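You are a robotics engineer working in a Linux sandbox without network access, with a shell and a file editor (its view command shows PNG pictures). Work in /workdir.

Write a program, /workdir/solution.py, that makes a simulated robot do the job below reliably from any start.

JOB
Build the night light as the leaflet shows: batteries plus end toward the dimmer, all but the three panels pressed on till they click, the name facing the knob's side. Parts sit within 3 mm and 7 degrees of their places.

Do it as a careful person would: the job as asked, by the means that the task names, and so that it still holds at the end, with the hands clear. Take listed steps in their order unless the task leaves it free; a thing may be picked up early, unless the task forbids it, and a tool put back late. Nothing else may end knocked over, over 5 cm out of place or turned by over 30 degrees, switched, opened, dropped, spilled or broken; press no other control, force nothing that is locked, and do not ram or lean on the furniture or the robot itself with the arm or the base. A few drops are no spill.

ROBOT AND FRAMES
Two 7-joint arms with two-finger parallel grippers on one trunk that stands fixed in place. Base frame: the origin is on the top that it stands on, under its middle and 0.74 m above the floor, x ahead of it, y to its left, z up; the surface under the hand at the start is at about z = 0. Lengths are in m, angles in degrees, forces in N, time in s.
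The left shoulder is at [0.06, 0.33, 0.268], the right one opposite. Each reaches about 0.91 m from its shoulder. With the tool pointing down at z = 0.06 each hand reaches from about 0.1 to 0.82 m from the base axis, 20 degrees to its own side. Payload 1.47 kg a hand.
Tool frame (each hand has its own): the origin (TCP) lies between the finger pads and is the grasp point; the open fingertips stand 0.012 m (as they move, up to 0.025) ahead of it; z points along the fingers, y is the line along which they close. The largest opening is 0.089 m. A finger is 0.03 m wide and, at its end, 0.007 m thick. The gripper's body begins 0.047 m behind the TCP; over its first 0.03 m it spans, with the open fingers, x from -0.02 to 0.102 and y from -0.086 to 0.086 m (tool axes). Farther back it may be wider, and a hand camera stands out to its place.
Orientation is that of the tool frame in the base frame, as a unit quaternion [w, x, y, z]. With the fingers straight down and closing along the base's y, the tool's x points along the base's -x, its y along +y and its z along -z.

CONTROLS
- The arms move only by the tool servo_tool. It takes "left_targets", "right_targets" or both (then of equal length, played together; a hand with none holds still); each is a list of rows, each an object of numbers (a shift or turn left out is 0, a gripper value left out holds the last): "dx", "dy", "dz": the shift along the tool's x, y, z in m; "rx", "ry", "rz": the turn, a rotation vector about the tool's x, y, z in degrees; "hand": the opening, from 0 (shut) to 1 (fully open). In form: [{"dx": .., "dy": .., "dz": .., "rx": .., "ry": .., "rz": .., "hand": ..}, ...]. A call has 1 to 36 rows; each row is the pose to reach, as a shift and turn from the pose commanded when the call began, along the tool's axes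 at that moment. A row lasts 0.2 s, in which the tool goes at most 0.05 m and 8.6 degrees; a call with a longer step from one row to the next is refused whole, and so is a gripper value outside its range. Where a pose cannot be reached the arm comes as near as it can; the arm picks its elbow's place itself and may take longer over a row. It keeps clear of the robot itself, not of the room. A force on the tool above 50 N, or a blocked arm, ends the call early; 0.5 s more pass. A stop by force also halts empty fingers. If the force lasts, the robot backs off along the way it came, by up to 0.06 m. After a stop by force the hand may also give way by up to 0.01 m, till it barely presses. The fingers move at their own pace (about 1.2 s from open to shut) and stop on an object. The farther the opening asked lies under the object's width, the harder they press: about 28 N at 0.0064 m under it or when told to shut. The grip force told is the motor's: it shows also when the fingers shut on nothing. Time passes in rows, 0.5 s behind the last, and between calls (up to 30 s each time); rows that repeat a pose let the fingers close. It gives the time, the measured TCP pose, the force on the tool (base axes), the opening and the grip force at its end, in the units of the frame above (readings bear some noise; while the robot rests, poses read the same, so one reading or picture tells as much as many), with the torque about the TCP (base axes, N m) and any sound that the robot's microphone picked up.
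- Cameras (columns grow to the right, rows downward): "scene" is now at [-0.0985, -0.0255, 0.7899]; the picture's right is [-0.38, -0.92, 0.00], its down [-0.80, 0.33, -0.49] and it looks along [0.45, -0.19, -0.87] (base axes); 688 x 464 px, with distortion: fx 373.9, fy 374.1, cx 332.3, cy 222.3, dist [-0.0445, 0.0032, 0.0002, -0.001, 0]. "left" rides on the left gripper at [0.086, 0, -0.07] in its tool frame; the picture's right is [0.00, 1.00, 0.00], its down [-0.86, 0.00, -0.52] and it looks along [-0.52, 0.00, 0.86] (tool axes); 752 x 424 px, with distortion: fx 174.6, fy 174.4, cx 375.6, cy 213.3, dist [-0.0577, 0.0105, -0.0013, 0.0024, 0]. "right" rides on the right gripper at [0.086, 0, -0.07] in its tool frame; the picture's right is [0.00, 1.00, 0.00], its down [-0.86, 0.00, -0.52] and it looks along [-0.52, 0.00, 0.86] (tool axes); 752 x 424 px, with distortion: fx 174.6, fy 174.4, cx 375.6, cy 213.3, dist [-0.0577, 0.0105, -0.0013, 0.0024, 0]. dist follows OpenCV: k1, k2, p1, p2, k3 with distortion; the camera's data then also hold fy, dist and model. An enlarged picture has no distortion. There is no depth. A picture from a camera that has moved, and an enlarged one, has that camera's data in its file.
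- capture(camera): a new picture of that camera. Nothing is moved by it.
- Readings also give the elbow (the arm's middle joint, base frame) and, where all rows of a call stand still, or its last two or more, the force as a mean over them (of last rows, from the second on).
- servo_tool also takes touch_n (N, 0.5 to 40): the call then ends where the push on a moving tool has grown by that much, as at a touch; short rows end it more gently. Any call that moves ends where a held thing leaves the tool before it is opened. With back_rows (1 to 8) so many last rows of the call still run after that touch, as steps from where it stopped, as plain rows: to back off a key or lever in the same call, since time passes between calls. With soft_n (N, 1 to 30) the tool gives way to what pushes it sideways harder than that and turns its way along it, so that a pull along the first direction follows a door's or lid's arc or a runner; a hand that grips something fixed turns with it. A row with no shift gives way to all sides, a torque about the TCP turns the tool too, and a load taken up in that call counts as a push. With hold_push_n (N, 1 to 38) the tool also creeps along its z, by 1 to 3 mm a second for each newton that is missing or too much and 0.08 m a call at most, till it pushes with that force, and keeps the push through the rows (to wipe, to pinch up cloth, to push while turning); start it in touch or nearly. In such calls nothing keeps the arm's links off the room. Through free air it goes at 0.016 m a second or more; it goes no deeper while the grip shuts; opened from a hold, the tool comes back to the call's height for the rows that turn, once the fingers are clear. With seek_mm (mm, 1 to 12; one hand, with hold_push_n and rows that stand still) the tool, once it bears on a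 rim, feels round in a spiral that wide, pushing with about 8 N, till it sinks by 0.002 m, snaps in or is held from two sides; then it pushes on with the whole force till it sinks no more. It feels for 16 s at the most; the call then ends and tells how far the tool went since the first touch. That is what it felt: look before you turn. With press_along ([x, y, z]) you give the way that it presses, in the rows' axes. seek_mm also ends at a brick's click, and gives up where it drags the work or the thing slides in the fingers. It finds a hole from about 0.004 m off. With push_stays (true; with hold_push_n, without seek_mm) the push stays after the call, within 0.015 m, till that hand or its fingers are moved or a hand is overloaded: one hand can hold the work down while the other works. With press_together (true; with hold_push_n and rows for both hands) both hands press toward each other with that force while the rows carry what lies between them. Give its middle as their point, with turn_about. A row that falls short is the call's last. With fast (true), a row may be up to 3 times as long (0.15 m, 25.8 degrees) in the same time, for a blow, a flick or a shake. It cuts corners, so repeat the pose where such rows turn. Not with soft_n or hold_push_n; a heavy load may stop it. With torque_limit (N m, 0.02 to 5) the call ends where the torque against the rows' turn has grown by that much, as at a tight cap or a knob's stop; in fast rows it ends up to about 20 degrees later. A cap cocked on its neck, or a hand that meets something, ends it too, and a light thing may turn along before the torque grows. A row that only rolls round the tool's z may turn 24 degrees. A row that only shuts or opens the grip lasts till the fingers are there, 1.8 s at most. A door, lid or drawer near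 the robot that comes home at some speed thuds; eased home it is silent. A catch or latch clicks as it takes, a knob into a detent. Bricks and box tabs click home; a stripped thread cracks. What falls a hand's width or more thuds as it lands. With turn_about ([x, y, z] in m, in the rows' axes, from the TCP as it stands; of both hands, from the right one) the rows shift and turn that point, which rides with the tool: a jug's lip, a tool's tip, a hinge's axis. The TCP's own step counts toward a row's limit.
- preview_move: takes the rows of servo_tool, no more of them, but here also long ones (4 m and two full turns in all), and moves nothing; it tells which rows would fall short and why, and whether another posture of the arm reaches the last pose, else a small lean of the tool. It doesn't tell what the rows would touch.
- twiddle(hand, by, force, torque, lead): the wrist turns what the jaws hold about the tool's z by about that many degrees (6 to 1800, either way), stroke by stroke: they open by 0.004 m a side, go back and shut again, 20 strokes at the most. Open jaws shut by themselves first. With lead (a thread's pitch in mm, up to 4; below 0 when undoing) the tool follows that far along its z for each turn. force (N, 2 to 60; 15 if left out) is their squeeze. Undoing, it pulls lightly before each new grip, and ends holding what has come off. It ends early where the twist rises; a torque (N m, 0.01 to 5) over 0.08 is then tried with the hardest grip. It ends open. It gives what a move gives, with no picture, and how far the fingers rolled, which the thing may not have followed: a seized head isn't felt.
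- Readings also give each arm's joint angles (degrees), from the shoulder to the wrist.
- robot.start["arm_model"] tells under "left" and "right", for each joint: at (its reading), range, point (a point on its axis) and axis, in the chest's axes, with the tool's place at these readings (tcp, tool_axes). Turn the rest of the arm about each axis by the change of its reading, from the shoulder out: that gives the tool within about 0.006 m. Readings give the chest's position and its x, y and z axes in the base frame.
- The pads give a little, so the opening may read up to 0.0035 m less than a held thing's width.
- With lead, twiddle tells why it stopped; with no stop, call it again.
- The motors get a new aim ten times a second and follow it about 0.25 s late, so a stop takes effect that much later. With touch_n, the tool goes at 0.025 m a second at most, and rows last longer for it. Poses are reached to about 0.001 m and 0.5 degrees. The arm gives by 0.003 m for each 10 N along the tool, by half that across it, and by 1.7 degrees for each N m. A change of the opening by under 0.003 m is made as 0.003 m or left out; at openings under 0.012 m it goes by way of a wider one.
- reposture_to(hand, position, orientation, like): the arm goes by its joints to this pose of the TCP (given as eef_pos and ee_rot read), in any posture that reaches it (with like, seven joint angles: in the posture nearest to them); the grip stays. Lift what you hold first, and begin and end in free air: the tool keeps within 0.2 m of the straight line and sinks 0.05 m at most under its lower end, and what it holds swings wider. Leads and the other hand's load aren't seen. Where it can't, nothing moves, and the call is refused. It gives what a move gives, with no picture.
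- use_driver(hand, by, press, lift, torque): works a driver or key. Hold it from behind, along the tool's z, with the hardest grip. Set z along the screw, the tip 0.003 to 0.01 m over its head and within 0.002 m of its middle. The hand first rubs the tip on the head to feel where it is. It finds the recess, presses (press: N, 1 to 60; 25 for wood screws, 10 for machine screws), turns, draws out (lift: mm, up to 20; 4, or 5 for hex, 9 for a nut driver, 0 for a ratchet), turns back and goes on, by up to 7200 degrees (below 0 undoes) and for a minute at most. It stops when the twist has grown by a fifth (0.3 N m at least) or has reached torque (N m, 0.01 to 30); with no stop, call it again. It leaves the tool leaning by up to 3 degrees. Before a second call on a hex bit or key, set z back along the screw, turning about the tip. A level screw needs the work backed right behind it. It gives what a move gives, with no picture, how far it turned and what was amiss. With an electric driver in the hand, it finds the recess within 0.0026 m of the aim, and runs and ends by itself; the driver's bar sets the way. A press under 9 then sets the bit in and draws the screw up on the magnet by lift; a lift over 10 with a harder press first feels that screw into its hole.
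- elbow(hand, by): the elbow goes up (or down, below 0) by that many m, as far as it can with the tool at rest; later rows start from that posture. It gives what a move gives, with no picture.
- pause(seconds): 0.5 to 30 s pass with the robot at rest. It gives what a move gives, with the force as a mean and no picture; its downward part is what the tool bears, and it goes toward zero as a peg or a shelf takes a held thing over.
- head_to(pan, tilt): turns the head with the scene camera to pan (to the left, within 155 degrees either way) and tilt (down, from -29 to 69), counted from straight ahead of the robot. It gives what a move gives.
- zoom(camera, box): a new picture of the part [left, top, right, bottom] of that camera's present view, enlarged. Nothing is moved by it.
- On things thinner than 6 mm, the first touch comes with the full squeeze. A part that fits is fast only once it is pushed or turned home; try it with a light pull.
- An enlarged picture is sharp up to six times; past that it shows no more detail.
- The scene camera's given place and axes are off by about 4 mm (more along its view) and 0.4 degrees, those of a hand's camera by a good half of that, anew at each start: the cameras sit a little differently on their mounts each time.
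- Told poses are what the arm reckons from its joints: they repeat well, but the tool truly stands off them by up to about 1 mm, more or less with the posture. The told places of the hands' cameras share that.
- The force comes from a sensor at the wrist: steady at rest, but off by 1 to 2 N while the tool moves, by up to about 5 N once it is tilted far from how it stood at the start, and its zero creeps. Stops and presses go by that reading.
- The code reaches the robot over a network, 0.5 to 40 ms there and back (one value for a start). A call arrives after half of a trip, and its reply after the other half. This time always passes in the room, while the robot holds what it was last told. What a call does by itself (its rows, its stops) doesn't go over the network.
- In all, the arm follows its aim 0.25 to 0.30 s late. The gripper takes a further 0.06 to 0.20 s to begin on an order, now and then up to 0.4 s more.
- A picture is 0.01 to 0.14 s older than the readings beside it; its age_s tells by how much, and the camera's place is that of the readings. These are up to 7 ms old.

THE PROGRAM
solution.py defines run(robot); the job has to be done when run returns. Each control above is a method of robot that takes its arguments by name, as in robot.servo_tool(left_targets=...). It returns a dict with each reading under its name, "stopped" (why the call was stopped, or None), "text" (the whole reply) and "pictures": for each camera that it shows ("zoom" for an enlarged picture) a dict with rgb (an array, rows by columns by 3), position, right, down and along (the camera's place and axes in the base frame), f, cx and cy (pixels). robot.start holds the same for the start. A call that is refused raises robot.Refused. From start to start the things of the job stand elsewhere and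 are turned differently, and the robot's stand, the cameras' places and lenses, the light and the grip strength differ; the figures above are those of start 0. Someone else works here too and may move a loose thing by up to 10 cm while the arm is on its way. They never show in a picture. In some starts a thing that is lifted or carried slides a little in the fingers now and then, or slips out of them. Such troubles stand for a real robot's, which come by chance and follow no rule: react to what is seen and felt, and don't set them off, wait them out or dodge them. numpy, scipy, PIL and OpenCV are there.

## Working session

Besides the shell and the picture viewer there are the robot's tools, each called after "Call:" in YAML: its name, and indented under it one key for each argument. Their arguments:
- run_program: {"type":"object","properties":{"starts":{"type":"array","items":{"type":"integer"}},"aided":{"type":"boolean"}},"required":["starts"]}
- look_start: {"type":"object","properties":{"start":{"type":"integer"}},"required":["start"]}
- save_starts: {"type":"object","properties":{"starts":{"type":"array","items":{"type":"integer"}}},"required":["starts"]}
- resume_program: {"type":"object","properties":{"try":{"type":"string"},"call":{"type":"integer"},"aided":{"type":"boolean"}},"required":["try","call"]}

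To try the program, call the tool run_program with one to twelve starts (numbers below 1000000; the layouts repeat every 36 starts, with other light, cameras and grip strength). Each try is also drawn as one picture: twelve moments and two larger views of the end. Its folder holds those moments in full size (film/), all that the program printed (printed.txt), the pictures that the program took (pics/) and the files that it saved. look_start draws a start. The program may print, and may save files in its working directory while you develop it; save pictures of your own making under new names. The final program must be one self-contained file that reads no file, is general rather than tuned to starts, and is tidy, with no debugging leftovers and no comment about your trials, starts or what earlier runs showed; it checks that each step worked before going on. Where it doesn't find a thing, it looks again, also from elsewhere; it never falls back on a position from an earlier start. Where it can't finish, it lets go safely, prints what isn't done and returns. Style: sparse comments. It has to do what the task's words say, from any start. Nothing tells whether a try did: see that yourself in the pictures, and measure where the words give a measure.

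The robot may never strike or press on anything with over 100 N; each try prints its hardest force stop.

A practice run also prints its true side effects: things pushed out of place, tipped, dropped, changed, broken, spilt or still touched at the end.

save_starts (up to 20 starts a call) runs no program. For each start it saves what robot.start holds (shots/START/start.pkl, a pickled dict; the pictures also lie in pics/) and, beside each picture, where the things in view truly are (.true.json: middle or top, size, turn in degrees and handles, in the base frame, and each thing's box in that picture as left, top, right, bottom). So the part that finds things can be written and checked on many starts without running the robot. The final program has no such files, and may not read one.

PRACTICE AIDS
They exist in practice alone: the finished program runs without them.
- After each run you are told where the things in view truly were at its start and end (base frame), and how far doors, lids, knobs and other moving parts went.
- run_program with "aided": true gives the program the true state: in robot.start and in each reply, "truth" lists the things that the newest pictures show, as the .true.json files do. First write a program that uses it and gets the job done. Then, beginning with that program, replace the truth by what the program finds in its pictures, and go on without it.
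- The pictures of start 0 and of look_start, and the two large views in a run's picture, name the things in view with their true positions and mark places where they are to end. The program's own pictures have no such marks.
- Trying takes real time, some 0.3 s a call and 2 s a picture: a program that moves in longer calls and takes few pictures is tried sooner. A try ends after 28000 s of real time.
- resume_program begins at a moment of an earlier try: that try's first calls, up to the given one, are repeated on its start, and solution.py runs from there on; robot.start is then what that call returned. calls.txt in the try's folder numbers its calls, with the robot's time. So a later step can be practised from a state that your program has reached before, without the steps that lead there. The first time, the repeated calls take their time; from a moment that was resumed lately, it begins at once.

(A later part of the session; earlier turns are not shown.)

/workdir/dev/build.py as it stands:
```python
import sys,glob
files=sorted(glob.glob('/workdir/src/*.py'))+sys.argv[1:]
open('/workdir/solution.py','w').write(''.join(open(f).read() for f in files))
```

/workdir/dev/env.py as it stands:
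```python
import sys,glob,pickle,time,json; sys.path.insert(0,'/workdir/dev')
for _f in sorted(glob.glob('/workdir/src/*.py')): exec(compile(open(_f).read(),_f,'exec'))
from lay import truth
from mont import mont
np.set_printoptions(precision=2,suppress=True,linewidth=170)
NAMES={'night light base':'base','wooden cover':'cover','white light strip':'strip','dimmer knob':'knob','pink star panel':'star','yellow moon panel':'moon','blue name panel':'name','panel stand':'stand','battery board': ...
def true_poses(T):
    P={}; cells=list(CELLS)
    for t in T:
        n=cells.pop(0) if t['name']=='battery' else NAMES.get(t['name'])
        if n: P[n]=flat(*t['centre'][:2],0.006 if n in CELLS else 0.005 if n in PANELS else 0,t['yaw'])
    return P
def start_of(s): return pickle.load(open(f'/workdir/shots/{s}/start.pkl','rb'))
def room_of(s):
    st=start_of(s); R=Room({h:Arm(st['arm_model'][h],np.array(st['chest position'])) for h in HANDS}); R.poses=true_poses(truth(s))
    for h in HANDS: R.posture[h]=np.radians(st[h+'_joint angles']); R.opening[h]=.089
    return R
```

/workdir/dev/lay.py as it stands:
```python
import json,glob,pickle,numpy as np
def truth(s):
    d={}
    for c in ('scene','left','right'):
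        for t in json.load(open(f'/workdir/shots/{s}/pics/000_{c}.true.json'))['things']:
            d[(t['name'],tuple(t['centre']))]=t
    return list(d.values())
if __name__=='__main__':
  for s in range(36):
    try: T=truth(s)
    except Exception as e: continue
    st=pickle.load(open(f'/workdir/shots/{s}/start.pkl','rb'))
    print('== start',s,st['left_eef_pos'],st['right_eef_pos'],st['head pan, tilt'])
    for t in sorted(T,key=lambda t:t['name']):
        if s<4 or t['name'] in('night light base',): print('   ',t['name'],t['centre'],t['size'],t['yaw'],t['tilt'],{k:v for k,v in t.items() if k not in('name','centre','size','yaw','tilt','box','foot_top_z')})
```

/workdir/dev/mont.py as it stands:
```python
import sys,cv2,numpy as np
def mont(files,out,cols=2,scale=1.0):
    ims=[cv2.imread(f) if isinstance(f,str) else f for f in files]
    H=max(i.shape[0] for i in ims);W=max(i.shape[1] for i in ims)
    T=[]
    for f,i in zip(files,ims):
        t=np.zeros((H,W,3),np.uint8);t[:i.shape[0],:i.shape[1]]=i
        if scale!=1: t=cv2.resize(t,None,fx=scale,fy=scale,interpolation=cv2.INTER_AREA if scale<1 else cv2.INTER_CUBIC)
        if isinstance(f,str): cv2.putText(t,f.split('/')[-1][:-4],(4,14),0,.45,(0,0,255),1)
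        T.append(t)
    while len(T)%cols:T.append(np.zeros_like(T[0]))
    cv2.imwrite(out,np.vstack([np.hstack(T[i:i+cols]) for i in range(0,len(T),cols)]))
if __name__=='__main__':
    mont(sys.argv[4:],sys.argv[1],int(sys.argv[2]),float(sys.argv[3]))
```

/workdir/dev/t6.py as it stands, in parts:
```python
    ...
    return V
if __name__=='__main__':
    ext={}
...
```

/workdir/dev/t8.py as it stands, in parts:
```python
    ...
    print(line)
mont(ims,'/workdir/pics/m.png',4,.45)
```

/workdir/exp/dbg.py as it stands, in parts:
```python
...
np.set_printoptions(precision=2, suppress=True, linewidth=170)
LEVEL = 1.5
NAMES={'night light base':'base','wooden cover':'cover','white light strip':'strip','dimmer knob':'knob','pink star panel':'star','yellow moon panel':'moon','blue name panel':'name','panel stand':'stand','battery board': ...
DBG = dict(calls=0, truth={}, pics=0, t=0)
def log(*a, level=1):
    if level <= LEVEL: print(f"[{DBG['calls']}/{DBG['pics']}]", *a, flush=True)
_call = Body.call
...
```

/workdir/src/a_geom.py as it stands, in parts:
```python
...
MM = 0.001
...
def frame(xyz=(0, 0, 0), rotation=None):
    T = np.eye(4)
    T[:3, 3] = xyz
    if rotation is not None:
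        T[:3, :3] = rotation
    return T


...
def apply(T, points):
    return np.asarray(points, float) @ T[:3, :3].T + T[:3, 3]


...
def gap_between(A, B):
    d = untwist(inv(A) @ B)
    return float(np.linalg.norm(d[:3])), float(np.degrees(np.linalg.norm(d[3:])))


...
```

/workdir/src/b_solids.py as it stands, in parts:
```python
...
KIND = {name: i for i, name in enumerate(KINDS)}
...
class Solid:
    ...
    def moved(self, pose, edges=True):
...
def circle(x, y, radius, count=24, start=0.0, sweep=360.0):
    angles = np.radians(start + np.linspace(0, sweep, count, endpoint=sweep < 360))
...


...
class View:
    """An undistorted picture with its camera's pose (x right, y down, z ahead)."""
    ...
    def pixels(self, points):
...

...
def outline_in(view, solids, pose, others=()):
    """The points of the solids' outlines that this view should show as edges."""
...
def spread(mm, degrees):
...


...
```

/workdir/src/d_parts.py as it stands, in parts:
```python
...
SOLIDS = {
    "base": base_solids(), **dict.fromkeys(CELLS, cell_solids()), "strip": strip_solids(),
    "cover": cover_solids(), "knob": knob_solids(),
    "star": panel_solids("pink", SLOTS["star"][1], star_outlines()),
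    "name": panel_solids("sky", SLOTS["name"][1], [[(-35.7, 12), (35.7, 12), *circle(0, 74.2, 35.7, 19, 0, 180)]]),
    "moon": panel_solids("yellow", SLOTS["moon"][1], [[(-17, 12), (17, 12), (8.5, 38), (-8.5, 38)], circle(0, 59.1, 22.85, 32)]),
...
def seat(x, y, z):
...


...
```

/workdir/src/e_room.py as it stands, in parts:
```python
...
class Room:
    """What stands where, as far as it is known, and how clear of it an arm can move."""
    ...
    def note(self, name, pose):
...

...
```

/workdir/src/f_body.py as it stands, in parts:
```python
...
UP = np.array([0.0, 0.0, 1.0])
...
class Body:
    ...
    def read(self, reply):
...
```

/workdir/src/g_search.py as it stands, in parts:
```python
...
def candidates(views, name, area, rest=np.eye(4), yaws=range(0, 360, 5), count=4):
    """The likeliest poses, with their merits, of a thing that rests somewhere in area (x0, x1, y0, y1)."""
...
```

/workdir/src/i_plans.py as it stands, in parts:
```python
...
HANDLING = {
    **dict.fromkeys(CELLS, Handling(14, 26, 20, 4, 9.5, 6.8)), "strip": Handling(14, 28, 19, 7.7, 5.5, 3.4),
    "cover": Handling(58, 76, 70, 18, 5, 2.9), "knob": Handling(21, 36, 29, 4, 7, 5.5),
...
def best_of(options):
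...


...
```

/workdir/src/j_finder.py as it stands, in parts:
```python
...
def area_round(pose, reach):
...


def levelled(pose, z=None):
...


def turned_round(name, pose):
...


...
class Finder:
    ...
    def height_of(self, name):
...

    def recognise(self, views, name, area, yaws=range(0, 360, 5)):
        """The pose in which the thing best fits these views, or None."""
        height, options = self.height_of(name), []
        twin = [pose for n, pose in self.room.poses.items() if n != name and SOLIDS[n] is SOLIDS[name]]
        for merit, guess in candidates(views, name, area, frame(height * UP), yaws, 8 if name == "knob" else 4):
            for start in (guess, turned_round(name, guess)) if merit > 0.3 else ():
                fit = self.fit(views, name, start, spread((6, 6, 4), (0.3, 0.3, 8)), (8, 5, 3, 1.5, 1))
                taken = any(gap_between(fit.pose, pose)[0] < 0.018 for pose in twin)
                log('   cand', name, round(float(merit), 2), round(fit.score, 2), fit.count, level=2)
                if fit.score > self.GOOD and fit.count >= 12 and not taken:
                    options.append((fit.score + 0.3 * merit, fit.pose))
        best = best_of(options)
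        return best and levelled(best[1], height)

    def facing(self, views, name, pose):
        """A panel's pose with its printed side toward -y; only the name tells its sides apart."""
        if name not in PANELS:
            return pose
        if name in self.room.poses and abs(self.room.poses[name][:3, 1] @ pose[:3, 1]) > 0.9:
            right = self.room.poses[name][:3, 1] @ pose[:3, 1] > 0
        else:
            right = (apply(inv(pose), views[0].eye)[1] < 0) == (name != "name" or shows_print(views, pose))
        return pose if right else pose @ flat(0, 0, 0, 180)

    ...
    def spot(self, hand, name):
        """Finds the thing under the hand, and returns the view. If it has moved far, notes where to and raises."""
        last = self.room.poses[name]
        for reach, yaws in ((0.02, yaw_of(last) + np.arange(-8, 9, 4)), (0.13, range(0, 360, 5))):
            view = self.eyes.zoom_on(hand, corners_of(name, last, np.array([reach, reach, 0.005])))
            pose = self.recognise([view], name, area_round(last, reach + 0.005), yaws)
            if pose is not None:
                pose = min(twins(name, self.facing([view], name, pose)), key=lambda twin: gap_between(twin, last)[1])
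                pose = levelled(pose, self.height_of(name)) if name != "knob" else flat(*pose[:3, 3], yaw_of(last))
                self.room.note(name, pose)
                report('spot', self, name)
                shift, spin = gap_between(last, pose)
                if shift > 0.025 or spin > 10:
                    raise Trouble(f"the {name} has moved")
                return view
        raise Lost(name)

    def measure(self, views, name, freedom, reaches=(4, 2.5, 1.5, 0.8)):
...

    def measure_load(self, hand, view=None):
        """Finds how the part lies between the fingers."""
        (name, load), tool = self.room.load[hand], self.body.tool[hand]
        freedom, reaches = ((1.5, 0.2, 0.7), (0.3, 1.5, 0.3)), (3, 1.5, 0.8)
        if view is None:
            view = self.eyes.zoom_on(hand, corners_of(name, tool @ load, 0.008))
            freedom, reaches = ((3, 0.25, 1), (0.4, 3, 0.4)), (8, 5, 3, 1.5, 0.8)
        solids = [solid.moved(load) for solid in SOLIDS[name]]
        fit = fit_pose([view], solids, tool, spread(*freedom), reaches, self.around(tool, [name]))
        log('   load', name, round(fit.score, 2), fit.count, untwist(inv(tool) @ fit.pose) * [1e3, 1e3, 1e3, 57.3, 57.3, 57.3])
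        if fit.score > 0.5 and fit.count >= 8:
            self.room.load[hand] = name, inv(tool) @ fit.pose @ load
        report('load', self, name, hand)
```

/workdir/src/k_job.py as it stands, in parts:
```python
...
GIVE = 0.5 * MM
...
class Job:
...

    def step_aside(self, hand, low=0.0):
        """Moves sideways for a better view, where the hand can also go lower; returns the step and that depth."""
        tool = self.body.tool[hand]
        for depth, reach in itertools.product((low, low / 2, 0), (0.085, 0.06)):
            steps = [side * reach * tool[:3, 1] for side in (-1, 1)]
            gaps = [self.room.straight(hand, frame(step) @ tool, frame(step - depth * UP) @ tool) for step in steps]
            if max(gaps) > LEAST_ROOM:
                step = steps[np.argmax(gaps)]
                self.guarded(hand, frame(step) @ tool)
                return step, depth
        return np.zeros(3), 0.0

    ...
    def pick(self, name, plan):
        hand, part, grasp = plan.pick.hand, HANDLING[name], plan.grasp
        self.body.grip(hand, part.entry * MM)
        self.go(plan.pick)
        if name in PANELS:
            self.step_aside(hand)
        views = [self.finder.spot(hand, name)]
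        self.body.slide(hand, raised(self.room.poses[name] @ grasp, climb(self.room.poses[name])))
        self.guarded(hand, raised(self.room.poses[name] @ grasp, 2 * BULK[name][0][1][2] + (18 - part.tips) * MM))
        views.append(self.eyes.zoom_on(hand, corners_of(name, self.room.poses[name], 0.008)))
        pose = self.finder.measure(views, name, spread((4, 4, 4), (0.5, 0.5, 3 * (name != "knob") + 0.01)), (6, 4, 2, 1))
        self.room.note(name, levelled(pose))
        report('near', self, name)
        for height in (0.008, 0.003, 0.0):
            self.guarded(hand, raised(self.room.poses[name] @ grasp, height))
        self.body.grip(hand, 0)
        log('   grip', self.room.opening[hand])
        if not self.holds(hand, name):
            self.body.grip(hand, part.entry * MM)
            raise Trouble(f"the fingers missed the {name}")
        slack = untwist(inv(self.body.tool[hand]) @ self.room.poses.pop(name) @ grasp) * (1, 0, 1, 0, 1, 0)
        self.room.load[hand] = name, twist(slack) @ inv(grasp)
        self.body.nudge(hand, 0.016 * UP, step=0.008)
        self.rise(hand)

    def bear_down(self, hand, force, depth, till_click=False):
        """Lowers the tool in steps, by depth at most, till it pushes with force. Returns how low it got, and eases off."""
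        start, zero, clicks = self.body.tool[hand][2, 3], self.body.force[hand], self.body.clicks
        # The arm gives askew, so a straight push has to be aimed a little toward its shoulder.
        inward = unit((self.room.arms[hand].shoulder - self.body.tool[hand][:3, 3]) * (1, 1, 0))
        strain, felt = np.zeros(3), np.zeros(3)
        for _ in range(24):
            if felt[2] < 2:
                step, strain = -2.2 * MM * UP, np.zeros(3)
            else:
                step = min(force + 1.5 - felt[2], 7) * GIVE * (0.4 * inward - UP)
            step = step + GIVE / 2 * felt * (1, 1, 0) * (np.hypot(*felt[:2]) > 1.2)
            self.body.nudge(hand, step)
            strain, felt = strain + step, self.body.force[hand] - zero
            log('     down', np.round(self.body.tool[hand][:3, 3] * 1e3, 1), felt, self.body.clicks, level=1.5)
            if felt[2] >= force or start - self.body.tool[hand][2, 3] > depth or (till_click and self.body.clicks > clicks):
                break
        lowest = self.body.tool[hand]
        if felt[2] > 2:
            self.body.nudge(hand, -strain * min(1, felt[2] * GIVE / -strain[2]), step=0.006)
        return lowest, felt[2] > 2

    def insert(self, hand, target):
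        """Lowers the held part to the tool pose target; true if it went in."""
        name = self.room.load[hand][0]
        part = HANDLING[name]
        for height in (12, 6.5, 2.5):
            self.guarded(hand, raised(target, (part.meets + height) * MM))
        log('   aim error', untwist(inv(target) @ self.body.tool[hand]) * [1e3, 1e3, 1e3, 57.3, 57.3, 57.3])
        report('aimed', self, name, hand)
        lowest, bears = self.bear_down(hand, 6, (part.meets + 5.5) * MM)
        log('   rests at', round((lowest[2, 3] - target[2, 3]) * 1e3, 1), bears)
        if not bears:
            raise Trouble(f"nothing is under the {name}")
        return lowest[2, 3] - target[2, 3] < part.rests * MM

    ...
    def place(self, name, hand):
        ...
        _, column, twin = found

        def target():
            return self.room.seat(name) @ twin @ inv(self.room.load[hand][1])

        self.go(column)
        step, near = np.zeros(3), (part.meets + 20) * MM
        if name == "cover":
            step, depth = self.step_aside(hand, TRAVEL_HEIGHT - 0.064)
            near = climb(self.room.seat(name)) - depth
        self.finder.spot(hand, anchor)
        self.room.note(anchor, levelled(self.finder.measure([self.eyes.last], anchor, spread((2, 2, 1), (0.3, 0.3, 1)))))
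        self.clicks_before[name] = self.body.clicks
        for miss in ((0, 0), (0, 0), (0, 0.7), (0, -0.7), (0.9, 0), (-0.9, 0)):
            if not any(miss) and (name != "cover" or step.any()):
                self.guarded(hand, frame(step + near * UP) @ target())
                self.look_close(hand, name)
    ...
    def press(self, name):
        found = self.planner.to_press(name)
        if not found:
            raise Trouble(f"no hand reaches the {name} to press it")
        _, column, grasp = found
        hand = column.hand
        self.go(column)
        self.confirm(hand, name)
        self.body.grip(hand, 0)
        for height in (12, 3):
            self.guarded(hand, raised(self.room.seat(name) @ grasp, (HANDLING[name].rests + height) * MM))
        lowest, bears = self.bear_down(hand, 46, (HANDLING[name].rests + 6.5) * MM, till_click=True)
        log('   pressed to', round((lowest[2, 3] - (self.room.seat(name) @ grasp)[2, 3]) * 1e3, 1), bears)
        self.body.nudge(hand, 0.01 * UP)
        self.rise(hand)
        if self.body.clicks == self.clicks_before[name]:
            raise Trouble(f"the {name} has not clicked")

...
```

```bash
cd /workdir && head -82 runs/016_start8/printed.txt | cut -c1-150 | grep -v "down \["; cat > dev/vw.py <<'EOF'
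from env import *
def load(run,n):
    d=pickle.load(open(glob.glob(f'/workdir/runs/{run}*/v{n}.pkl')[0],'rb')); rgb=cv2.imdecode(d['jpg'],1)
    v=View(np.float32(rgb),d['pose'],d['focal'],d['centre']); v.clear=np.float32(np.unpackbits(d['clear'])[:rgb.shape[0]*rgb.shape[1]].reshape(rgb.shape[:2])); return v,d
class FB: pass
def finder_of(d):
    R=Room({}); R.poses=dict(d['poses']); R.load=dict(d['load']); R.built=list(d['built']); R.opening=d['opening']
    e=FB(); e.room=R; e.body=FB(); e.body.tool=d['tool']; return Finder(e)
def log(*a,level=1): print(*a)
def report(*a): pass
import env; env.log=log; env.report=report
def draw(v,d,wires=True):
    im=np.ascontiguousarray(np.uint8(v.rgb*(.6+.4*v.clear[...,None]))[:,:,::-1])
    if wires:
        G=dict(d['poses']); G.update({l[0]:d['tool'][h]@l[1] for h,l in d['load'].items() if l})
        for n,P in G.items():
            o=outline_in(v,SOLIDS[n],P,[(SOLIDS[m],Q) for m,Q in G.items() if m!=n]) if n!='leaflet' else None
            if o:
                for p in v.pixels(apply(P,o['point'])): cv2.circle(im,tuple(np.int32(p*8)),10,(0,255,0),-1,cv2.LINE_AA,3)
    return im
if __name__=='__main__':
    run,cols,sc=sys.argv[1],int(sys.argv[2]),float(sys.argv[3]); ims=[]
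    for n in sys.argv[4:]:
        im=draw(*load(run,n.rstrip('r')),not n.endswith('r')); cv2.putText(im,n,(5,22),0,.8,(0,0,255),2); ims.append(im)
    mont(ims,'/workdir/pics/m.png',cols,sc)
EOF
cd dev && python3 vw.py 016 3 .66 33 34 35 28 27 32
```

```text
[21/9]   stock base [367.1 -90.2   0. ] 11.8 err [-1.9  0.2] 0.8 tilt 0
[21/9]   stock stand [ 426.9 -346.3    0. ] -89.8
[21/9]   stock board [171.9  81.4   0. ] 91.7
[21/9]   stock cover [ 126.6 -144.1    0. ] -43.4 err [-1.7 -3.1  0. ] 0.6 tilt 0
[21/9]   stock strip [376.5  62.8   0. ] 139.4 err [ 4.7  3.  -0.2] 0.4 tilt 0
[21/9]   stock star [ 427.4 -251.5    5. ] -89.6 err [-0.5 -1.6  0. ] 0.4 tilt 0
[21/9]   stock name [ 428.9 -422.8    5. ] -89.9 err [0.9 0.9 0. ] 0.1 tilt 0
[21/9]   stock moon [ 429.5 -327.9    5. ] -89.2 err [0.9 1.5 0. ] 0.8 tilt 0
[21/9]   stock first battery [147.8  80.7   6. ] -88.8 err [ 1.2 -5.2  0. ] 0.2 tilt 9
[21/9]   stock second battery [198.   82.2   6. ] -88.8 err [ 0.7 -5.   0. ] 0.2 tilt 9
[21/9]   stock knob [285.1 199.5   0. ] 14.9 err [-6.5  2.2 -0.5] -11.1 tilt 0
[21/9] plan first battery right 18.6 [ 0.    0.   29.06] 0
[28/10]   spot first battery [153.1  82.3   6. ] -88.8 err [-0.3  0.1  0. ] 0.2 tilt 9
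[32/11]    measure first battery 0.93 156 [-0.19 -0.12  0.76 -0.01  0.69  0.03]
[32/11]   near first battery [153.   82.5   6.8] -88.8 err [-0.5 -0.   0.8] 0.2 tilt 9
[36/11]    grip 0.0144
[40/12]    load first battery 1.0 34 [-0.64 -0.12 -0.05  0.12  1.59 -0.09]
[40/12]   load first battery [152.9  82.1 133. ] -88.6 err [-0.9 -0.1  1. ] 0.4 tilt 9
[44/13]   spot base [368.9 -89.7   0. ] 11.3 err [0.  0.3] 0.3 tilt 0
[44/13]    measure base 0.99 134 [-0.01 -0.01 -0.35  0.02  0.05 -0.  ]
[47/14]    load first battery 0.86 38 [ 0.24  0.08 -0.31 -0.07 -0.23  0.02]
[47/14]   load first battery [ 311.8 -112.4   46.6] 11.4 err [-1.1  0.8  1.6] 0.4 tilt 9
[47/14]    measure base 0.99 90 [ 0.41 -0.06  0.51 -0.01  0.05  0.  ]
[47/14]   close base [369.4 -89.7   0.2] 11.3 err [0.4 0.2] 0.3 tilt 0
[50/14]    aim error [  0.13  -0.61 -12.17   0.18  -0.25  -0.15]
[50/14]   aimed first battery [ 312.5 -113.    29.3] 11.4
[56/14]    rests at 6.6 True
[59/14]   released first battery [ 312.6 -112.3   17.2] 11.3
[63/15]   spot base [370.  -89.7   0. ] 11.4 err [0.  0.3] 0.4 tilt 0
[64/16]    confirm first battery 1.0 73 [-0.49  0.03  6.74  0.01 -0.18 -0.29]
[72/16] HEARD snap
[73/16]    pressed to 0.1 True
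[75/16] plan second battery right 19.4 [ 0.    0.   29.06] 0
[80/17]   spot second battery [202.8  83.    6. ] -88.9 err [-0.  -0.2  0. ] 0.1 tilt 9
[84/18]    measure second battery 0.96 160 [ 0.22 -0.04 -0.12 -0.    0.11  0.1 ]
[84/18]   near second battery [202.8  82.8   5.9] -88.8 err [ 0.2 -0.3 -0.1] 0.2 tilt 9
[88/18]    grip 0.0144
[92/19]    load second battery 1.0 30 [ 0.37  0.   -0.68 -0.   -0.08 -0.02]
[92/19]   load second battery [202.8  83.6 133.3] -88.7 err [-0.6 -0.3  0.3] 0.3 tilt 9
[96/20]   spot base [369.6 -90.1   0. ] 11.5 err [-0.5 -0.1] 0.5 tilt 0
[96/20]    measure base 0.96 180 [-0.    0.    0.19  0.    0.26 -0.  ]
[99/21]    load second battery 0.86 32 [-0.07 -0.04 -0.15  0.04  0.32 -0.06]
[99/21]   load second battery [ 373.7 -100.3   46.5] 11.7 err [-0.1  0.7  0.5] -0.3 tilt 9
[99/21]    measure base 0.96 81 [-0.51  0.02 -0.03 -0.02 -0.09 -0.07]
[99/21]   close base [369.1 -90.2   0.2] 11.4 err [-1. -0.] 0.4 tilt 0
[102/21]    aim error [ -0.01   0.12 -12.05  -0.21   0.21   0.17]
[102/21]   aimed second battery [ 373.  -100.4   29.2] 11.2
[109/21]    rests at 5.1 True
[112/21]   released second battery [ 373.1 -100.6   17.2] 11.4
[116/22]   spot base [368.8 -90.6   0. ] 11.3 err [-0.1  0.4] 0.3 tilt 0
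[117/23]    confirm second battery 0.99 79 [-0.46  0.04  5.86 -0.03  1.46  0.04]
[125/23] HEARD snap
[126/23]    pressed to 0.1 True
[128/23] plan strip right 19.4 [ 0.    0.   32.76] 0
[133/24]   spot strip [381.8  62.    0. ] 139.0 err [ 0.1  0.1 -0.2] 0.0 tilt 0
[137/25]    measure strip 1.0 264 [-0.26 -0.06  0.82  0.01  0.54 -0.03]
[137/25]   near strip [382.1  61.9   0.8] 139.0 err [-0.1  0.1  0.6] 0.0 tilt 0
[141/25]    grip 0.014
[145/26]    load strip 0.96 122 [-1.13 -0.41  0.83  0.36 -0.13 -0.09]
[145/26]   load strip [381.   63.7 132.8] 139.0 err [ 0.5 -0.5 -0.4] -0.0 tilt 0
[149/27]   spot base [369.3 -90.4   0. ] 11.3 err [0.4 0.5] 0.3 tilt 0
```

View /workdir/pics/m.png

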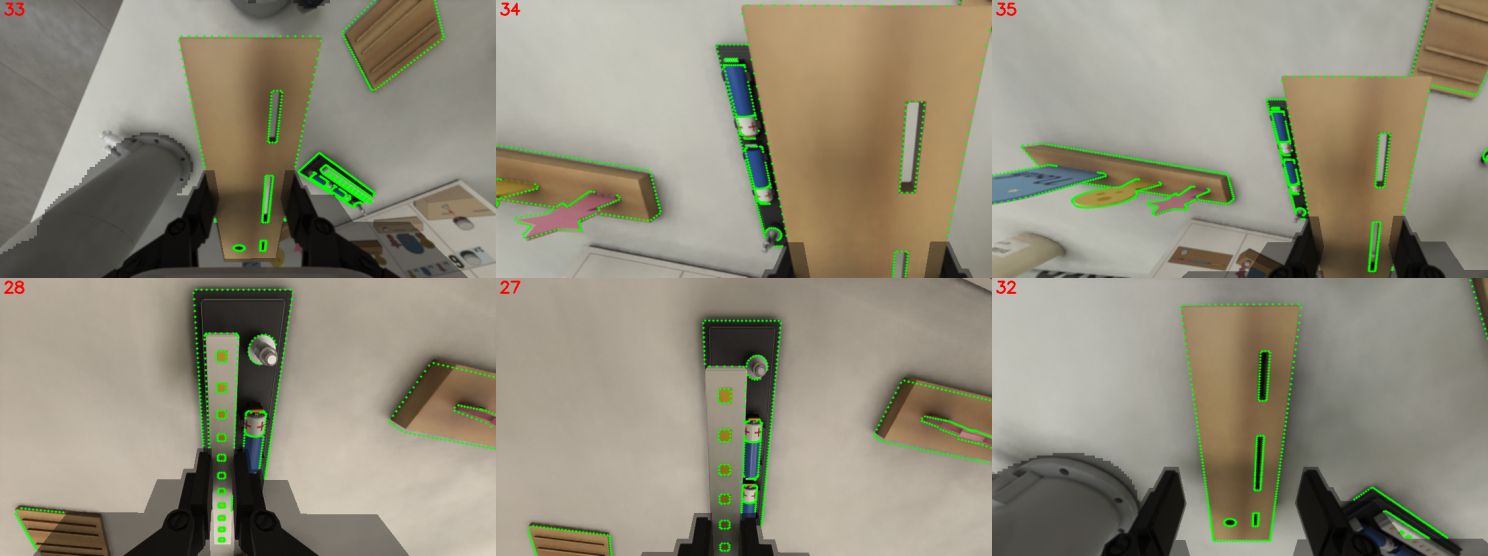

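```bash
cd /workdir && cat > dev/sub.py <<'EOF'
def sub(p,a,b):
    p='/workdir/'+p; s=open(p).read(); assert s.count(a)==1,(p,a,s.count(a)); open(p,'w').write(s.replace(a,b))
def between(p,a,b,new):
    p='/workdir/'+p; s=open(p).read(); i=s.index(a); j=s.index(b,i+1) if b else len(s); open(p,'w').write(s[:i]+new+s[j:])
EOF
cd dev && python3 - <<'EOF'
from sub import *
sub('exp/dbg.py','''print(f"[{DBG['calls']}/{DBG['pics']}]", *a, flush=True)''','''_print(f"[{DBG['calls']}/{DBG['pics']}]", *a, flush=True, file=LOG)''')
sub('exp/dbg.py','LEVEL = 1.5\n','''LEVEL = 2
LOG = open('log.txt', 'w'); _print = print
def print(*a):
    _print(*a); log('PRINT', *a)
''')
between('src/j_finder.py','    def recognise(','    def facing(','''    def recognise(self, views, name, area, yaws=range(0, 360, 5), last=None):
        """The pose in which the thing best fits these views, or None."""
        height, options = self.height_of(name), []
        twin = [pose for n, pose in self.room.poses.items() if n != name and SOLIDS[n] is SOLIDS[name]]
        starts = [guess for merit, guess in candidates(views, name, area, frame(height * UP), yaws, 8 if name == "knob" else 4)
                  if merit > 0.25]
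        for start in starts + [turned_round(name, start) for start in starts] + ([] if last is None else [last]):
            fit = self.fit(views, name, start, spread((6, 6, 4), (0.3, 0.3, 8)), (8, 5, 3, 1.5, 1))
            taken = any(gap_between(fit.pose, pose)[0] < 0.018 for pose in twin)
            if fit.score > self.GOOD and fit.count >= 12 and not taken:
                options.append((fit.score * fit.count ** 0.1, fit.pose, fit))
        best = best_of(options)
        log('   recognise', name, len(starts), [(round(o[2].score, 2), o[2].count) for o in options], level=2)
        return best and levelled(best[1], height)

''')
sub('src/j_finder.py','area_round(last, reach + 0.005), yaws)','area_round(last, reach + 0.005), yaws, last)')
sub('src/j_finder.py','solids = [solid.moved(load) for solid in SOLIDS[name]]','solids = [solid.moved(load, solid.kind != KIND["hole"]) for solid in SOLIDS[name]]')
sub('src/j_finder.py','''    def measure_load(''','''    def measure_lying(self, views, name):
        """Notes where a loose thing lies from two views, which also tell if it lies at another height."""
        spin = 0.01 if name == "knob" else 3
        pose = self.measure(views, name, spread((4, 4, 4), (0.3, 0.3, spin)), (6, 4, 2, 1))
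        if abs(pose[2, 3] - self.height_of(name)) < 2.5 * MM:
            self.room.note(name, levelled(pose, self.height_of(name)))
            pose = self.measure(views, name, spread((2, 2, 0.1), (0.3, 0.3, spin)), (2, 1))
        self.room.note(name, levelled(pose))

    def measure_load(''')
between('src/k_job.py','        pose = self.finder.measure(views, name, spread((4, 4, 4)',"        report('near'",'        self.finder.measure_lying(views, name)\n')
sub('src/i_plans.py','9.5, 6.8','9.5, 8')
sub('src/k_job.py','def step_aside(self, hand, low=0.0):','def step_aside(self, hand, reaches, low=0.0):')
sub('src/k_job.py','(low, low / 2, 0), (0.085, 0.06))','(low, low / 2, 0), reaches)')
sub('src/k_job.py','self.step_aside(hand)','self.step_aside(hand, (0.085, 0.06))')
sub('src/k_job.py','self.step_aside(hand, TRAVEL','self.step_aside(hand, (0.105, 0.085), TRAVEL')
sub('src/k_job.py','def bear_down(self, hand, force, depth, till_click=False):','def bear_down(self, hand, aim, force, depth, till_click=False):')
sub('src/k_job.py','''            step = step + GIVE / 2 * felt * (1, 1, 0) * (np.hypot(*felt[:2]) > 1.2)
''','''            if np.linalg.norm(felt) < 1.3:
                step[:2] += 0.7 * (aim - self.body.tool[hand])[:2, 3]
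            elif np.linalg.norm(felt[:2]) > 1.2:
                step[:2] += GIVE / 2 * felt[:2]
''')
sub('src/k_job.py','self.bear_down(hand, 6,','self.bear_down(hand, target, 6,')
sub('src/k_job.py','self.bear_down(hand, 46,','self.bear_down(hand, self.room.seat(name) @ grasp, 46,')
sub('src/k_job.py','for height in (12, 6.5, 2.5):','for height in (12, 7, 3.5):')
sub('src/k_job.py','(part.meets + 5.5) * MM','(part.meets + 6.5) * MM')
sub('src/k_job.py',"np.round(self.body.tool[hand][:3, 3] * 1e3, 1), felt,","np.round((self.body.tool[hand] - aim)[:3, 3] @ levelled(aim)[:3, :3] * 1e3, 1), np.round(felt @ levelled(aim)[:3, :3], 1),")
EOF
cd .. && python3 dev/build.py exp/dbg.py
```

```text
(no output)
```

Call:
run_program:
  starts: [8]
  aided: true

```text
start 8: the program crashed; ended at 543 s after 448 calls; force stops 0; side effects: none; picture: runs/017_start8/film.png
truly, at the start (base frame, m): night light base middle [0.369, -0.09, 0.026], turned 11.0 degrees; yellow moon panel middle [0.428, -0.327, 0.046], turned -90.0 degrees; blue name panel middle [0.428, -0.422, 0.06], turned -90.0 degrees; pink star panel middle [0.429, -0.252, 0.046], turned -90.0 degrees; battery middle [0.153, 0.082, 0.013], turned -89.0 degrees; battery middle [0.203, 0.083, 0.013], turned -89.0 degrees; white light strip middle [0.382, 0.062, 0.007], turned 139.0 degrees; wooden cover middle [0.13, -0.143, 0.018], turned -44.0 degrees; dimmer knob middle [0.292, 0.199, 0.009], turned 26.0 degrees; panel stand middle [0.428, -0.347, 0.009], turned -90.0 degrees; leaflet middle [0.626, -0.107, 0.133], turned -95.0 degrees; battery board middle [0.177, 0.082, 0.005], turned -89.0 degrees; pillar candle middle [0.65, -0.65, 0.055], turned -83.0 degrees
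truly, at the end (base frame, m): night light base middle [0.369, -0.091, 0.026], turned 11.0 degrees; yellow moon panel middle [0.303, -0.091, 0.073], turned 12.0 degrees; blue name panel middle [0.367, -0.078, 0.087], turned 11.0 degrees; pink star panel middle [0.429, -0.065, 0.073], turned 11.0 degrees; battery middle [0.312, -0.113, 0.024], turned 11.0 degrees; battery middle [0.373, -0.101, 0.025], turned 11.0 degrees; white light strip middle [0.367, -0.078, 0.024], turned -169.0 degrees; wooden cover middle [0.369, -0.091, 0.026], turned 11.0 degrees; dimmer knob middle [0.438, -0.088, 0.053], turned 24.0 degrees; leaflet middle [0.626, -0.107, 0.133], turned -95.0 degrees; battery board middle [0.177, 0.082, 0.005], turned -89.0 degrees; panel stand middle [0.428, -0.347, 0.009], turned -90.0 degrees
first battery: the first battery has moved
first battery: the first battery has moved
Traceback (most recent call last):
  File "solution.py", line 1608, in run
    job.park(hand)
    ~~~~~~~~^^^^^^
  File "solution.py", line 1337, in park
    self.body.travel(hand, self.room.rest_for(hand, standing)[0])
    ~~~~~~~~~~~~~~~~^^^^^^^^^^^^^^^^^^^^^^^^^^^^^^^^^^^^^^^^^^^^^
  File "solution.py", line 882, in travel
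    raise Trouble(f"the {hand} arm has no free way")
<run_path>.Trouble: the right arm has no free way
```

```bash
cd /workdir; R=$(ls -d runs/* | tail -1); sed -n '/plan cover/,$p' $R/log.txt | cut -c1-130
```

```text
[193/32] plan cover left 18.9 [ 0.    0.   39.33] 0
[200/33]    recognise cover 4 [(np.float64(0.9), 306), (np.float64(0.9), 306)]
[200/33]   spot cover [ 130.1 -142.4    0. ] -43.8 err [-0.4  0.5  0. ] 0.2 tilt 0
[204/34]    measure cover 0.87 593 [ 0.45 -0.14 -1.26 -0.04  0.1  -0.1 ]
[204/34]    measure cover 0.8 543 [-0.53  0.03 -0.27  0.02  0.49  0.1 ]
[204/34]   near cover [ 130.  -142.4   -0.3] -43.8 err [-0.4  0.4 -0.3] 0.2 tilt 0
[208/34]    grip 0.058
[212/35]    load cover 0.98 65 [-1.22 -0.06  1.45  0.03 -0.12 -0.09]
[212/35]   load cover [ 130.1 -143.   134.2] -43.9 err [ 0.7 -0.6 -1.8] 0.1 tilt 0
[217/36]    recognise base 1 [(np.float64(0.9), 83)]
[217/36]   spot base [369.3 -90.8   0. ] 11.4 err [0.4 0.1] 0.4 tilt 0
[217/36]    measure base 0.9 83 [-0.    0.01 -0.13 -0.05 -0.06 -0.  ]
[220/37]    load cover 0.95 63 [ 0.16  0.03 -0.23 -0.03  0.29  0.04]
[220/37]   load cover [348.7  12.6  64.8] 11.4 err [ 0.9  0.4 -1.2] 0.4 tilt 0
[220/37]    measure base 0.95 120 [ 0.24 -0.12 -0.38  0.05 -0.03 -0.07]
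[220/37]   close base [369.6 -90.8  -0.5] 11.3 err [0.6 0. ] 0.3 tilt 0
[224/37]    aim error [ 0.16  0.27 -8.83  0.16  0.07 -0.08]
[224/37]   aimed cover [369.3 -90.7  16.3] 11.4
[225/37]      down [-0.7 -0.2  6.7] [-0.1  0.1  0. ] 3
[226/37]      down [-0.3  1.1  4.3] [ 0.1 -0.  -0.1] 3
[227/37]      down [ 0.5 -0.4  1.9] [-0.4  0.2  0. ] 3
[228/37]      down [-0.5 -0.2  0.5] [ 0.4 -0.1  0.6] 3
[229/37]      down [-0.4 -0.   0.4] [ 1.2 -1.9  4.9] 3
[230/37]      down [-0.3 -0.   0.4] [ 0.5 -1.3  7.8] 3
[231/37]    rests at 0.4 True
[234/37]   released cover [369.6 -90.8   7.5] 11.3
[238/38]    recognise cover 4 [(np.float64(0.98), 327), (np.float64(0.98), 328)]
[238/38]   spot cover [369.6 -91.1   8. ] 11.4 err [ 0.6 -0.3 -1. ] 0.4 tilt 0
[242/38]      down [-0.1 -0.2  3.7] [-0.1 -0.2  0.1] 3
[243/38]      down [-0.   0.9  1.6] [ 0.1 -0.2  0.1] 3
[244/38]      down [-0.1  0.7  1.4] [ 0.7 -0.2  3.1] 3
[245/38]      down [-0.1  0.7  1.3] [ 1.1 -1.6  9.5] 3
[246/38]      down [-0.   0.7  1.2] [ 1.  -2.2 14.1] 3
[247/38]      down [0.1 0.4 1.1] [-0.5 -0.6 19.1] 3
[248/38] HEARD snap
[248/38]      down [ 0.3 -0.1  0.3] [ 0.2 -1.2 22.7] 4
[249/38]    pressed to 0.3 True
[251/38] plan knob left 16.9 [ 0.    0.   29.08] 0
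[256/39]    recognise knob 1 [(np.float64(1.0), 20), (np.float64(1.0), 20), (np.float64(1.0), 19)]
[256/39]   spot knob [290.8 198.8   0. ] 13.4 err [-1.2  0.1 -0.5] -12.6 tilt 0
[260/40]    measure knob 1.0 42 [ 0.38 -0.14  1.17 -0.02  0.05  0.  ]
[260/40]    measure knob 0.98 41 [ 0.52 -0.02  0.02 -0.03  0.08  0.  ]
[260/40]   near knob [291.7 198.9   0. ] 13.4 err [-0.3 -0.  -0.5] -12.6 tilt 0
[264/40]    grip 0.0216
[268/41]    load knob 0.95 20 [-0.2   0.01 -0.13  0.01  0.55  0.  ]
[268/41]   load knob [290.9 199.5 131. ] 13.7 err [-0.2 -0.5  0.5] -12.3 tilt 0
[273/42]    recognise cover 4 [(np.float64(0.96), 298), (np.float64(0.96), 298)]
[273/42]   spot cover [369.  -90.9   8. ] 11.4 err [0.1 0.1 0. ] 0.4 tilt 0
[273/42]    measure cover 0.96 298 [-0.   -0.   -0.52  0.07  0.16 -0.  ]
[276/43]    load knob 0.9 19 [ 0.03 -0.01  0.04  0.02 -0.18 -0.  ]
[276/43]   load knob [438.4 -89.6  71.5] 11.4 err [0.4 0.3 0. ] -12.6 tilt 1
[276/43]    measure cover 1.0 137 [ 0.17  0.16 -0.34  0.03  0.06  0.01]
[276/43]   close cover [369.2 -90.7   7.1] 11.4 err [ 0.2  0.2 -0.9] 0.4 tilt 0
[279/43]    aim error [ -0.19  -0.41 -10.36  -0.04  -0.27  -0.5 ]
[279/43]   aimed knob [438.4 -88.4  54.5] 11.9
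[280/43]      down [0.  0.7 8.2] [0.  0.  0.1] 4
[281/43]      down [ 0.2 -0.4  6.1] [0.  0.6 0. ] 4
[282/43]      down [ 0.2 -0.2  3.8] [-0.1 -0.1  0.2] 4
[283/43]      down [ 0.  -0.2  2.1] [-0.2  0.2  0.9] 4
[284/43]      down [-0.2  0.2  1.9] [ 1.  -1.5  5.6] 4
[285/43]      down [-0.1  0.3  1.9] [ 1.2 -1.7  5.6] 4
[286/43]      down [-0.1  0.3  1.9] [ 0.1 -0.3  6.3] 4
[287/43]    rests at 1.9 True
[290/43]   released knob [438.  -88.   44.1] 11.4
[294/44]    recognise cover 4 [(np.float64(0.97), 282), (np.float64(0.97), 282)]
[294/44]   spot cover [369.1 -90.6   8. ] 11.4 err [0.2 0.4 0. ] 0.4 tilt 0
[295/45]    confirm knob 0.78 31 [-0.33 -0.44  2.25  0.15 -0.53 -0.08]
[299/45]      down [0.2 0.3 6.1] [-0.2  0.2  0.1] 4
[300/45]      down [0.1 0.2 4. ] [-0.1  0.2  0.3] 4
[301/45]      down [0.1 0.3 2. ] [-0.2  0.1  0.1] 4
[302/45]      down [ 0.  -0.4  0.9] [ 0.4 -0.5  2.4] 4
[303/45]      down [ 0.1 -0.4  0.8] [ 0.1 -0.4  6.4] 4
[304/45]      down [ 0.2 -0.5  0.7] [ 0.5 -1.  12.1] 4
[305/45] HEARD snap
[305/45]      down [ 0.2 -0.8 -0.5] [ 1.3 -1.4 15. ] 5
[306/45]    pressed to -0.5 True
[308/45] plan star left 19.3 [ 0.    0.   75.65] 0
[315/46]    recognise star 3 [(np.float64(0.88), 72), (np.float64(0.88), 72), (np.float64(0.88), 72)]
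[315/46]   spot star [ 428.4 -250.2    5. ] -89.7 err [-1.8 -0.6  0. ] 0.3 tilt 0
[319/47]    measure star 0.86 177 [ 0.43  0.44  0.44 -0.    0.22 -0.25]
[319/47]    measure star 0.9 196 [-0.08 -0.09  0.05 -0.11  0.33  0.05]
[319/47]   near star [ 428.8 -250.5    5.1] -89.9 err [-1.5 -0.2  0.1] 0.1 tilt 0
[323/47]    grip 0.004
[327/48]    load star 0.96 45 [ 0.47 -0.03  0.58 -0.12 -1.15 -0.05]
[327/48]   load star [ 428.6 -251.6  130.4] -89.6 err [-1.2  0.4 -0.6] 0.4 tilt 0
[332/49]    recognise cover 4 [(np.float64(0.99), 314), (np.float64(0.99), 314)]
[332/49]   spot cover [368.8 -90.7   8. ] 11.4 err [-0.2  0.4  0. ] 0.4 tilt 0
[332/49]    measure cover 0.99 314 [ 0.01  0.   -0.85  0.14  0.11 -0.  ]
[335/50]    load star 1.0 41 [-0.27 -0.05  0.    0.11 -0.23 -0.02]
[335/50]   load star [429.9 -65.4  63.3] 11.5 err [-0.3 -0.3 -0.7] -0.5 tilt 1
[335/50]    measure cover 1.0 135 [ 0.17  0.03 -0.24  0.08  0.11  0.02]
[335/50]   close cover [368.9 -90.6   6.9] 11.4 err [ 0.   0.4 -1.1] 0.4 tilt 0
[338/50]    aim error [  1.04   0.25 -15.74   0.12  -0.29   0.32]
[338/50]   aimed star [428.8 -65.2  46.7] 11.1
[339/50]      down [-0.5 -0.1 13.7] [-0.2 -0.3  0.2] 5
[340/50]      down [ 0.4  0.2 10.5] [-0.6 -0.1  0.2] 5
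[341/50]      down [0.3 0.  8.4] [-0.6  0.2  0.2] 5
[342/50]      down [ 0.2 -0.2  6.5] [-0.3 -0.1  0. ] 5
[343/50]      down [-0.8 -0.2  4. ] [ 0.  -0.3  0. ] 5
[344/50]      down [0.1 0.7 2. ] [-0.5 -0.4  0.5] 5
[345/50]      down [0.2 0.1 0.9] [0.2 0.5 2.2] 5
[346/50]      down [ 0.2 -0.1  0.9] [ 0.1 -0.   5.1] 5
[347/50]      down [0.3 0.  0.8] [ 0.9 -1.1  8.6] 5
[348/50]    rests at 0.8 True
[351/50]   released star [429.1 -65.2  30.9] 11.4
[353/51]    recognise cover 4 [(np.float64(0.95), 251), (np.float64(0.7), 171), (np.float64(0.95), 251)]
[353/51]   spot cover [369.  -90.9   8. ] 11.4 err [0.  0.1 0. ] 0.4 tilt 0
[354/52]    confirm star 0.99 114 [ 0.09  0.43  0.31  0.27 -0.55 -0.1 ]
[354/52] plan moon right 18.8 [ 0.    0.   76.65] 0
[362/53]    recognise moon 3 [(np.float64(0.95), 80), (np.float64(0.95), 80), (np.float64(0.95), 80)]
[362/53]   spot moon [ 428.7 -326.3    5. ] -89.8 err [-0.7  0.7  0. ] 0.2 tilt 0
[366/54]    measure moon 0.96 160 [-0.36 -0.28 -0.08  0.11  0.11 -0.11]
[366/54]    measure moon 0.96 161 [-0.02 -0.02 -0.01  0.11  0.11 -0.02]
[366/54]   near moon [ 428.4 -325.9    5. ] -90.0 err [-1.1  0.4 -0. ] 0.0 tilt 0
[370/54]    grip 0.004
[374/55]    load moon 0.98 49 [-1.67  0.04  0.66  0.08  0.15  0.06]
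[374/55]   load moon [ 428.5 -327.6  131.2] -89.9 err [ 0.7  0.4 -0.8] 0.1 tilt 0
[378/56]    recognise cover 4 [(np.float64(1.0), 155), (np.float64(1.0), 155)]
[378/56]   spot cover [369.3 -90.1   8. ] 11.5 err [0.5 0.9 0. ] 0.5 tilt 0
[378/56]    measure cover 1.0 155 [ 0.    0.02 -0.67  0.03 -0.19  0.01]
[381/57]    load moon 0.92 37 [-0.13 -0.14  0.1   0.01  0.39 -0.09]
[381/57]   load moon [303.6 -90.5  63. ] 11.6 err [ 1.1  0.5 -1. ] -0.4 tilt 0
[381/57]    measure cover 1.0 119 [ 0.1  -0.14 -0.17 -0.02 -0.05 -0.01]
[381/57]   close cover [369.4 -90.2   7.2] 11.5 err [ 0.6  0.7 -0.8] 0.5 tilt 0
[384/57]    aim error [ -1.18   0.51 -16.25   0.25  -0.07  -0.08]
[384/57]   aimed moon [305.2 -89.8  47.4] 11.6
[385/57]      down [ 0.6  0.3 13.4] [0.4 0.3 0.1] 5
[386/57]      down [-0.3 -0.3 11.2] [ 0.5  0.4 -0.7] 5
[387/57]      down [-0.2 -0.2  8.9] [ 0.1  0.1 -0.3] 5
[388/57]      down [-0.2 -0.6  7.3] [ 0.   0.1 -0.2] 5
[389/57]      down [-0.2  0.4  5.4] [ 0.2 -0.5  0.4] 5
[390/57]      down [0.2 0.2 2.7] [ 0.3 -0.1  0.4] 5
[391/57]      down [-0.1  0.   0.7] [ 0.1  0.3 -0.2] 5
[392/57]      down [-0.3 -0.2  0.5] [1.1 1.3 4.3] 5
[393/57]      down [-0.2 -0.2  0.5] [0.5 1.  5.5] 5
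[394/57]      down [-0.3 -0.1  0.4] [0.9 1.  8. ] 5
[395/57]    rests at 0.4 True
[398/57]   released moon [304.1 -90.2  31.2] 11.5
[400/58]    recognise cover 4 [(np.float64(1.0), 141), (np.float64(1.0), 141), (np.float64(0.89), 109), (np.float64(0.71), 72), (n
[400/58]   spot cover [369.5 -90.1   8. ] 11.5 err [0.6 0.7 0. ] 0.5 tilt 0
[401/59]    confirm moon 0.93 57 [-0.2   0.06 -0.59  0.41 -0.29  0.39]
[401/59] plan name right 16.9 [  0.     0.   102.65] 0
[409/60]    recognise name 3 [(np.float64(0.83), 95), (np.float64(0.83), 95), (np.float64(0.83), 95), (np.float64(0.83), 95), (np.
[409/60]   spot name [ 428.1 -421.1    5. ] -90.1 err [-0.9  0.1  0. ] -0.1 tilt 0
[413/61]    measure name 0.92 223 [ 0.11 -0.17 -1.09  0.08  0.19  0.15]
[413/61]    measure name 0.92 225 [ 0.03  0.04 -0.12  0.07  0.03  0.06]
[413/61]   near name [ 428.  -421.3    4.9] -89.9 err [-0.7 -0.  -0.1] 0.1 tilt 0
[417/61]    grip 0.004
[421/62]    load name 0.98 65 [-0.81 -0.02  0.16  0.08  0.74 -0.04]
[421/62]   load name [ 428.6 -420.5  130.9] -89.8 err [ 0.2  0.6 -0.1] 0.2 tilt 0
[425/63]    recognise cover 4 [(np.float64(1.0), 196), (np.float64(0.69), 144), (np.float64(0.7), 120), (np.float64(0.68), 159), (
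[425/63]   spot cover [369.  -90.2   8. ] 11.5 err [0.1 0.8 0. ] 0.5 tilt 0
[425/63]    measure cover 1.0 196 [-0.01  0.01 -0.61  0.05  0.12  0.  ]
[428/64]    load name 1.0 61 [ 0.28 -0.06  0.18  0.08 -0.08 -0.08]
[428/64]   load name [365.6 -77.6  62.9] 11.5 err [-0.2  0.4 -0.1] 0.5 tilt 0
[428/64]    measure cover 1.0 91 [-0.   -0.1  -0.22  0.01 -0.    0.02]
[428/64]   close cover [369.  -90.3   7.2] 11.5 err [ 0.1  0.7 -0.8] 0.5 tilt 0
[431/64]    aim error [ -0.63   0.49 -15.67  -0.01  -0.2    0.02]
[431/64]   aimed name [367.1 -77.   46.8] 11.5
[432/64]      down [ 0.4  0.4 13.6] [-0.  -0.2  0.8] 5
[433/64]      down [-0.4 -0.5 11.8] [ 1.1 -0.   1.1] 5
[434/64]      down [-0.3 -0.7 11.6] [2.2 0.4 5. ] 5
[435/64]      down [0.8 0.1 8.2] [ 0.1 -0.   0.5] 5
[436/64]      down [0.8 0.1 5.6] [-0.3  0.1  0.7] 5
[437/64]      down [0.  0.2 3.4] [ 1.  -0.2  0.4] 5
[438/64]      down [ 0.1 -0.6  1.4] [1.3 0.4 0.9] 5
[439/64]      down [-0.2 -0.6  1.1] [1.2 0.6 4.2] 5
[440/64]      down [-0.1 -0.4  1.1] [0.6 0.4 6. ] 5
[441/64]    rests at 1.1 True
[444/64]   released name [366.4 -77.6  31.2] 11.5
[446/65]    recognise cover 4 [(np.float64(0.99), 129), (np.float64(0.83), 105), (np.float64(0.99), 129), (np.float64(0.96), 94), 
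[446/65]   spot cover [368.6 -90.6   8. ] 11.5 err [-0.3  0.5  0. ] 0.5 tilt 0
[447/66]    confirm name 0.97 70 [-0.18  0.15  0.02 -0.08  0.13 -0.01]
```

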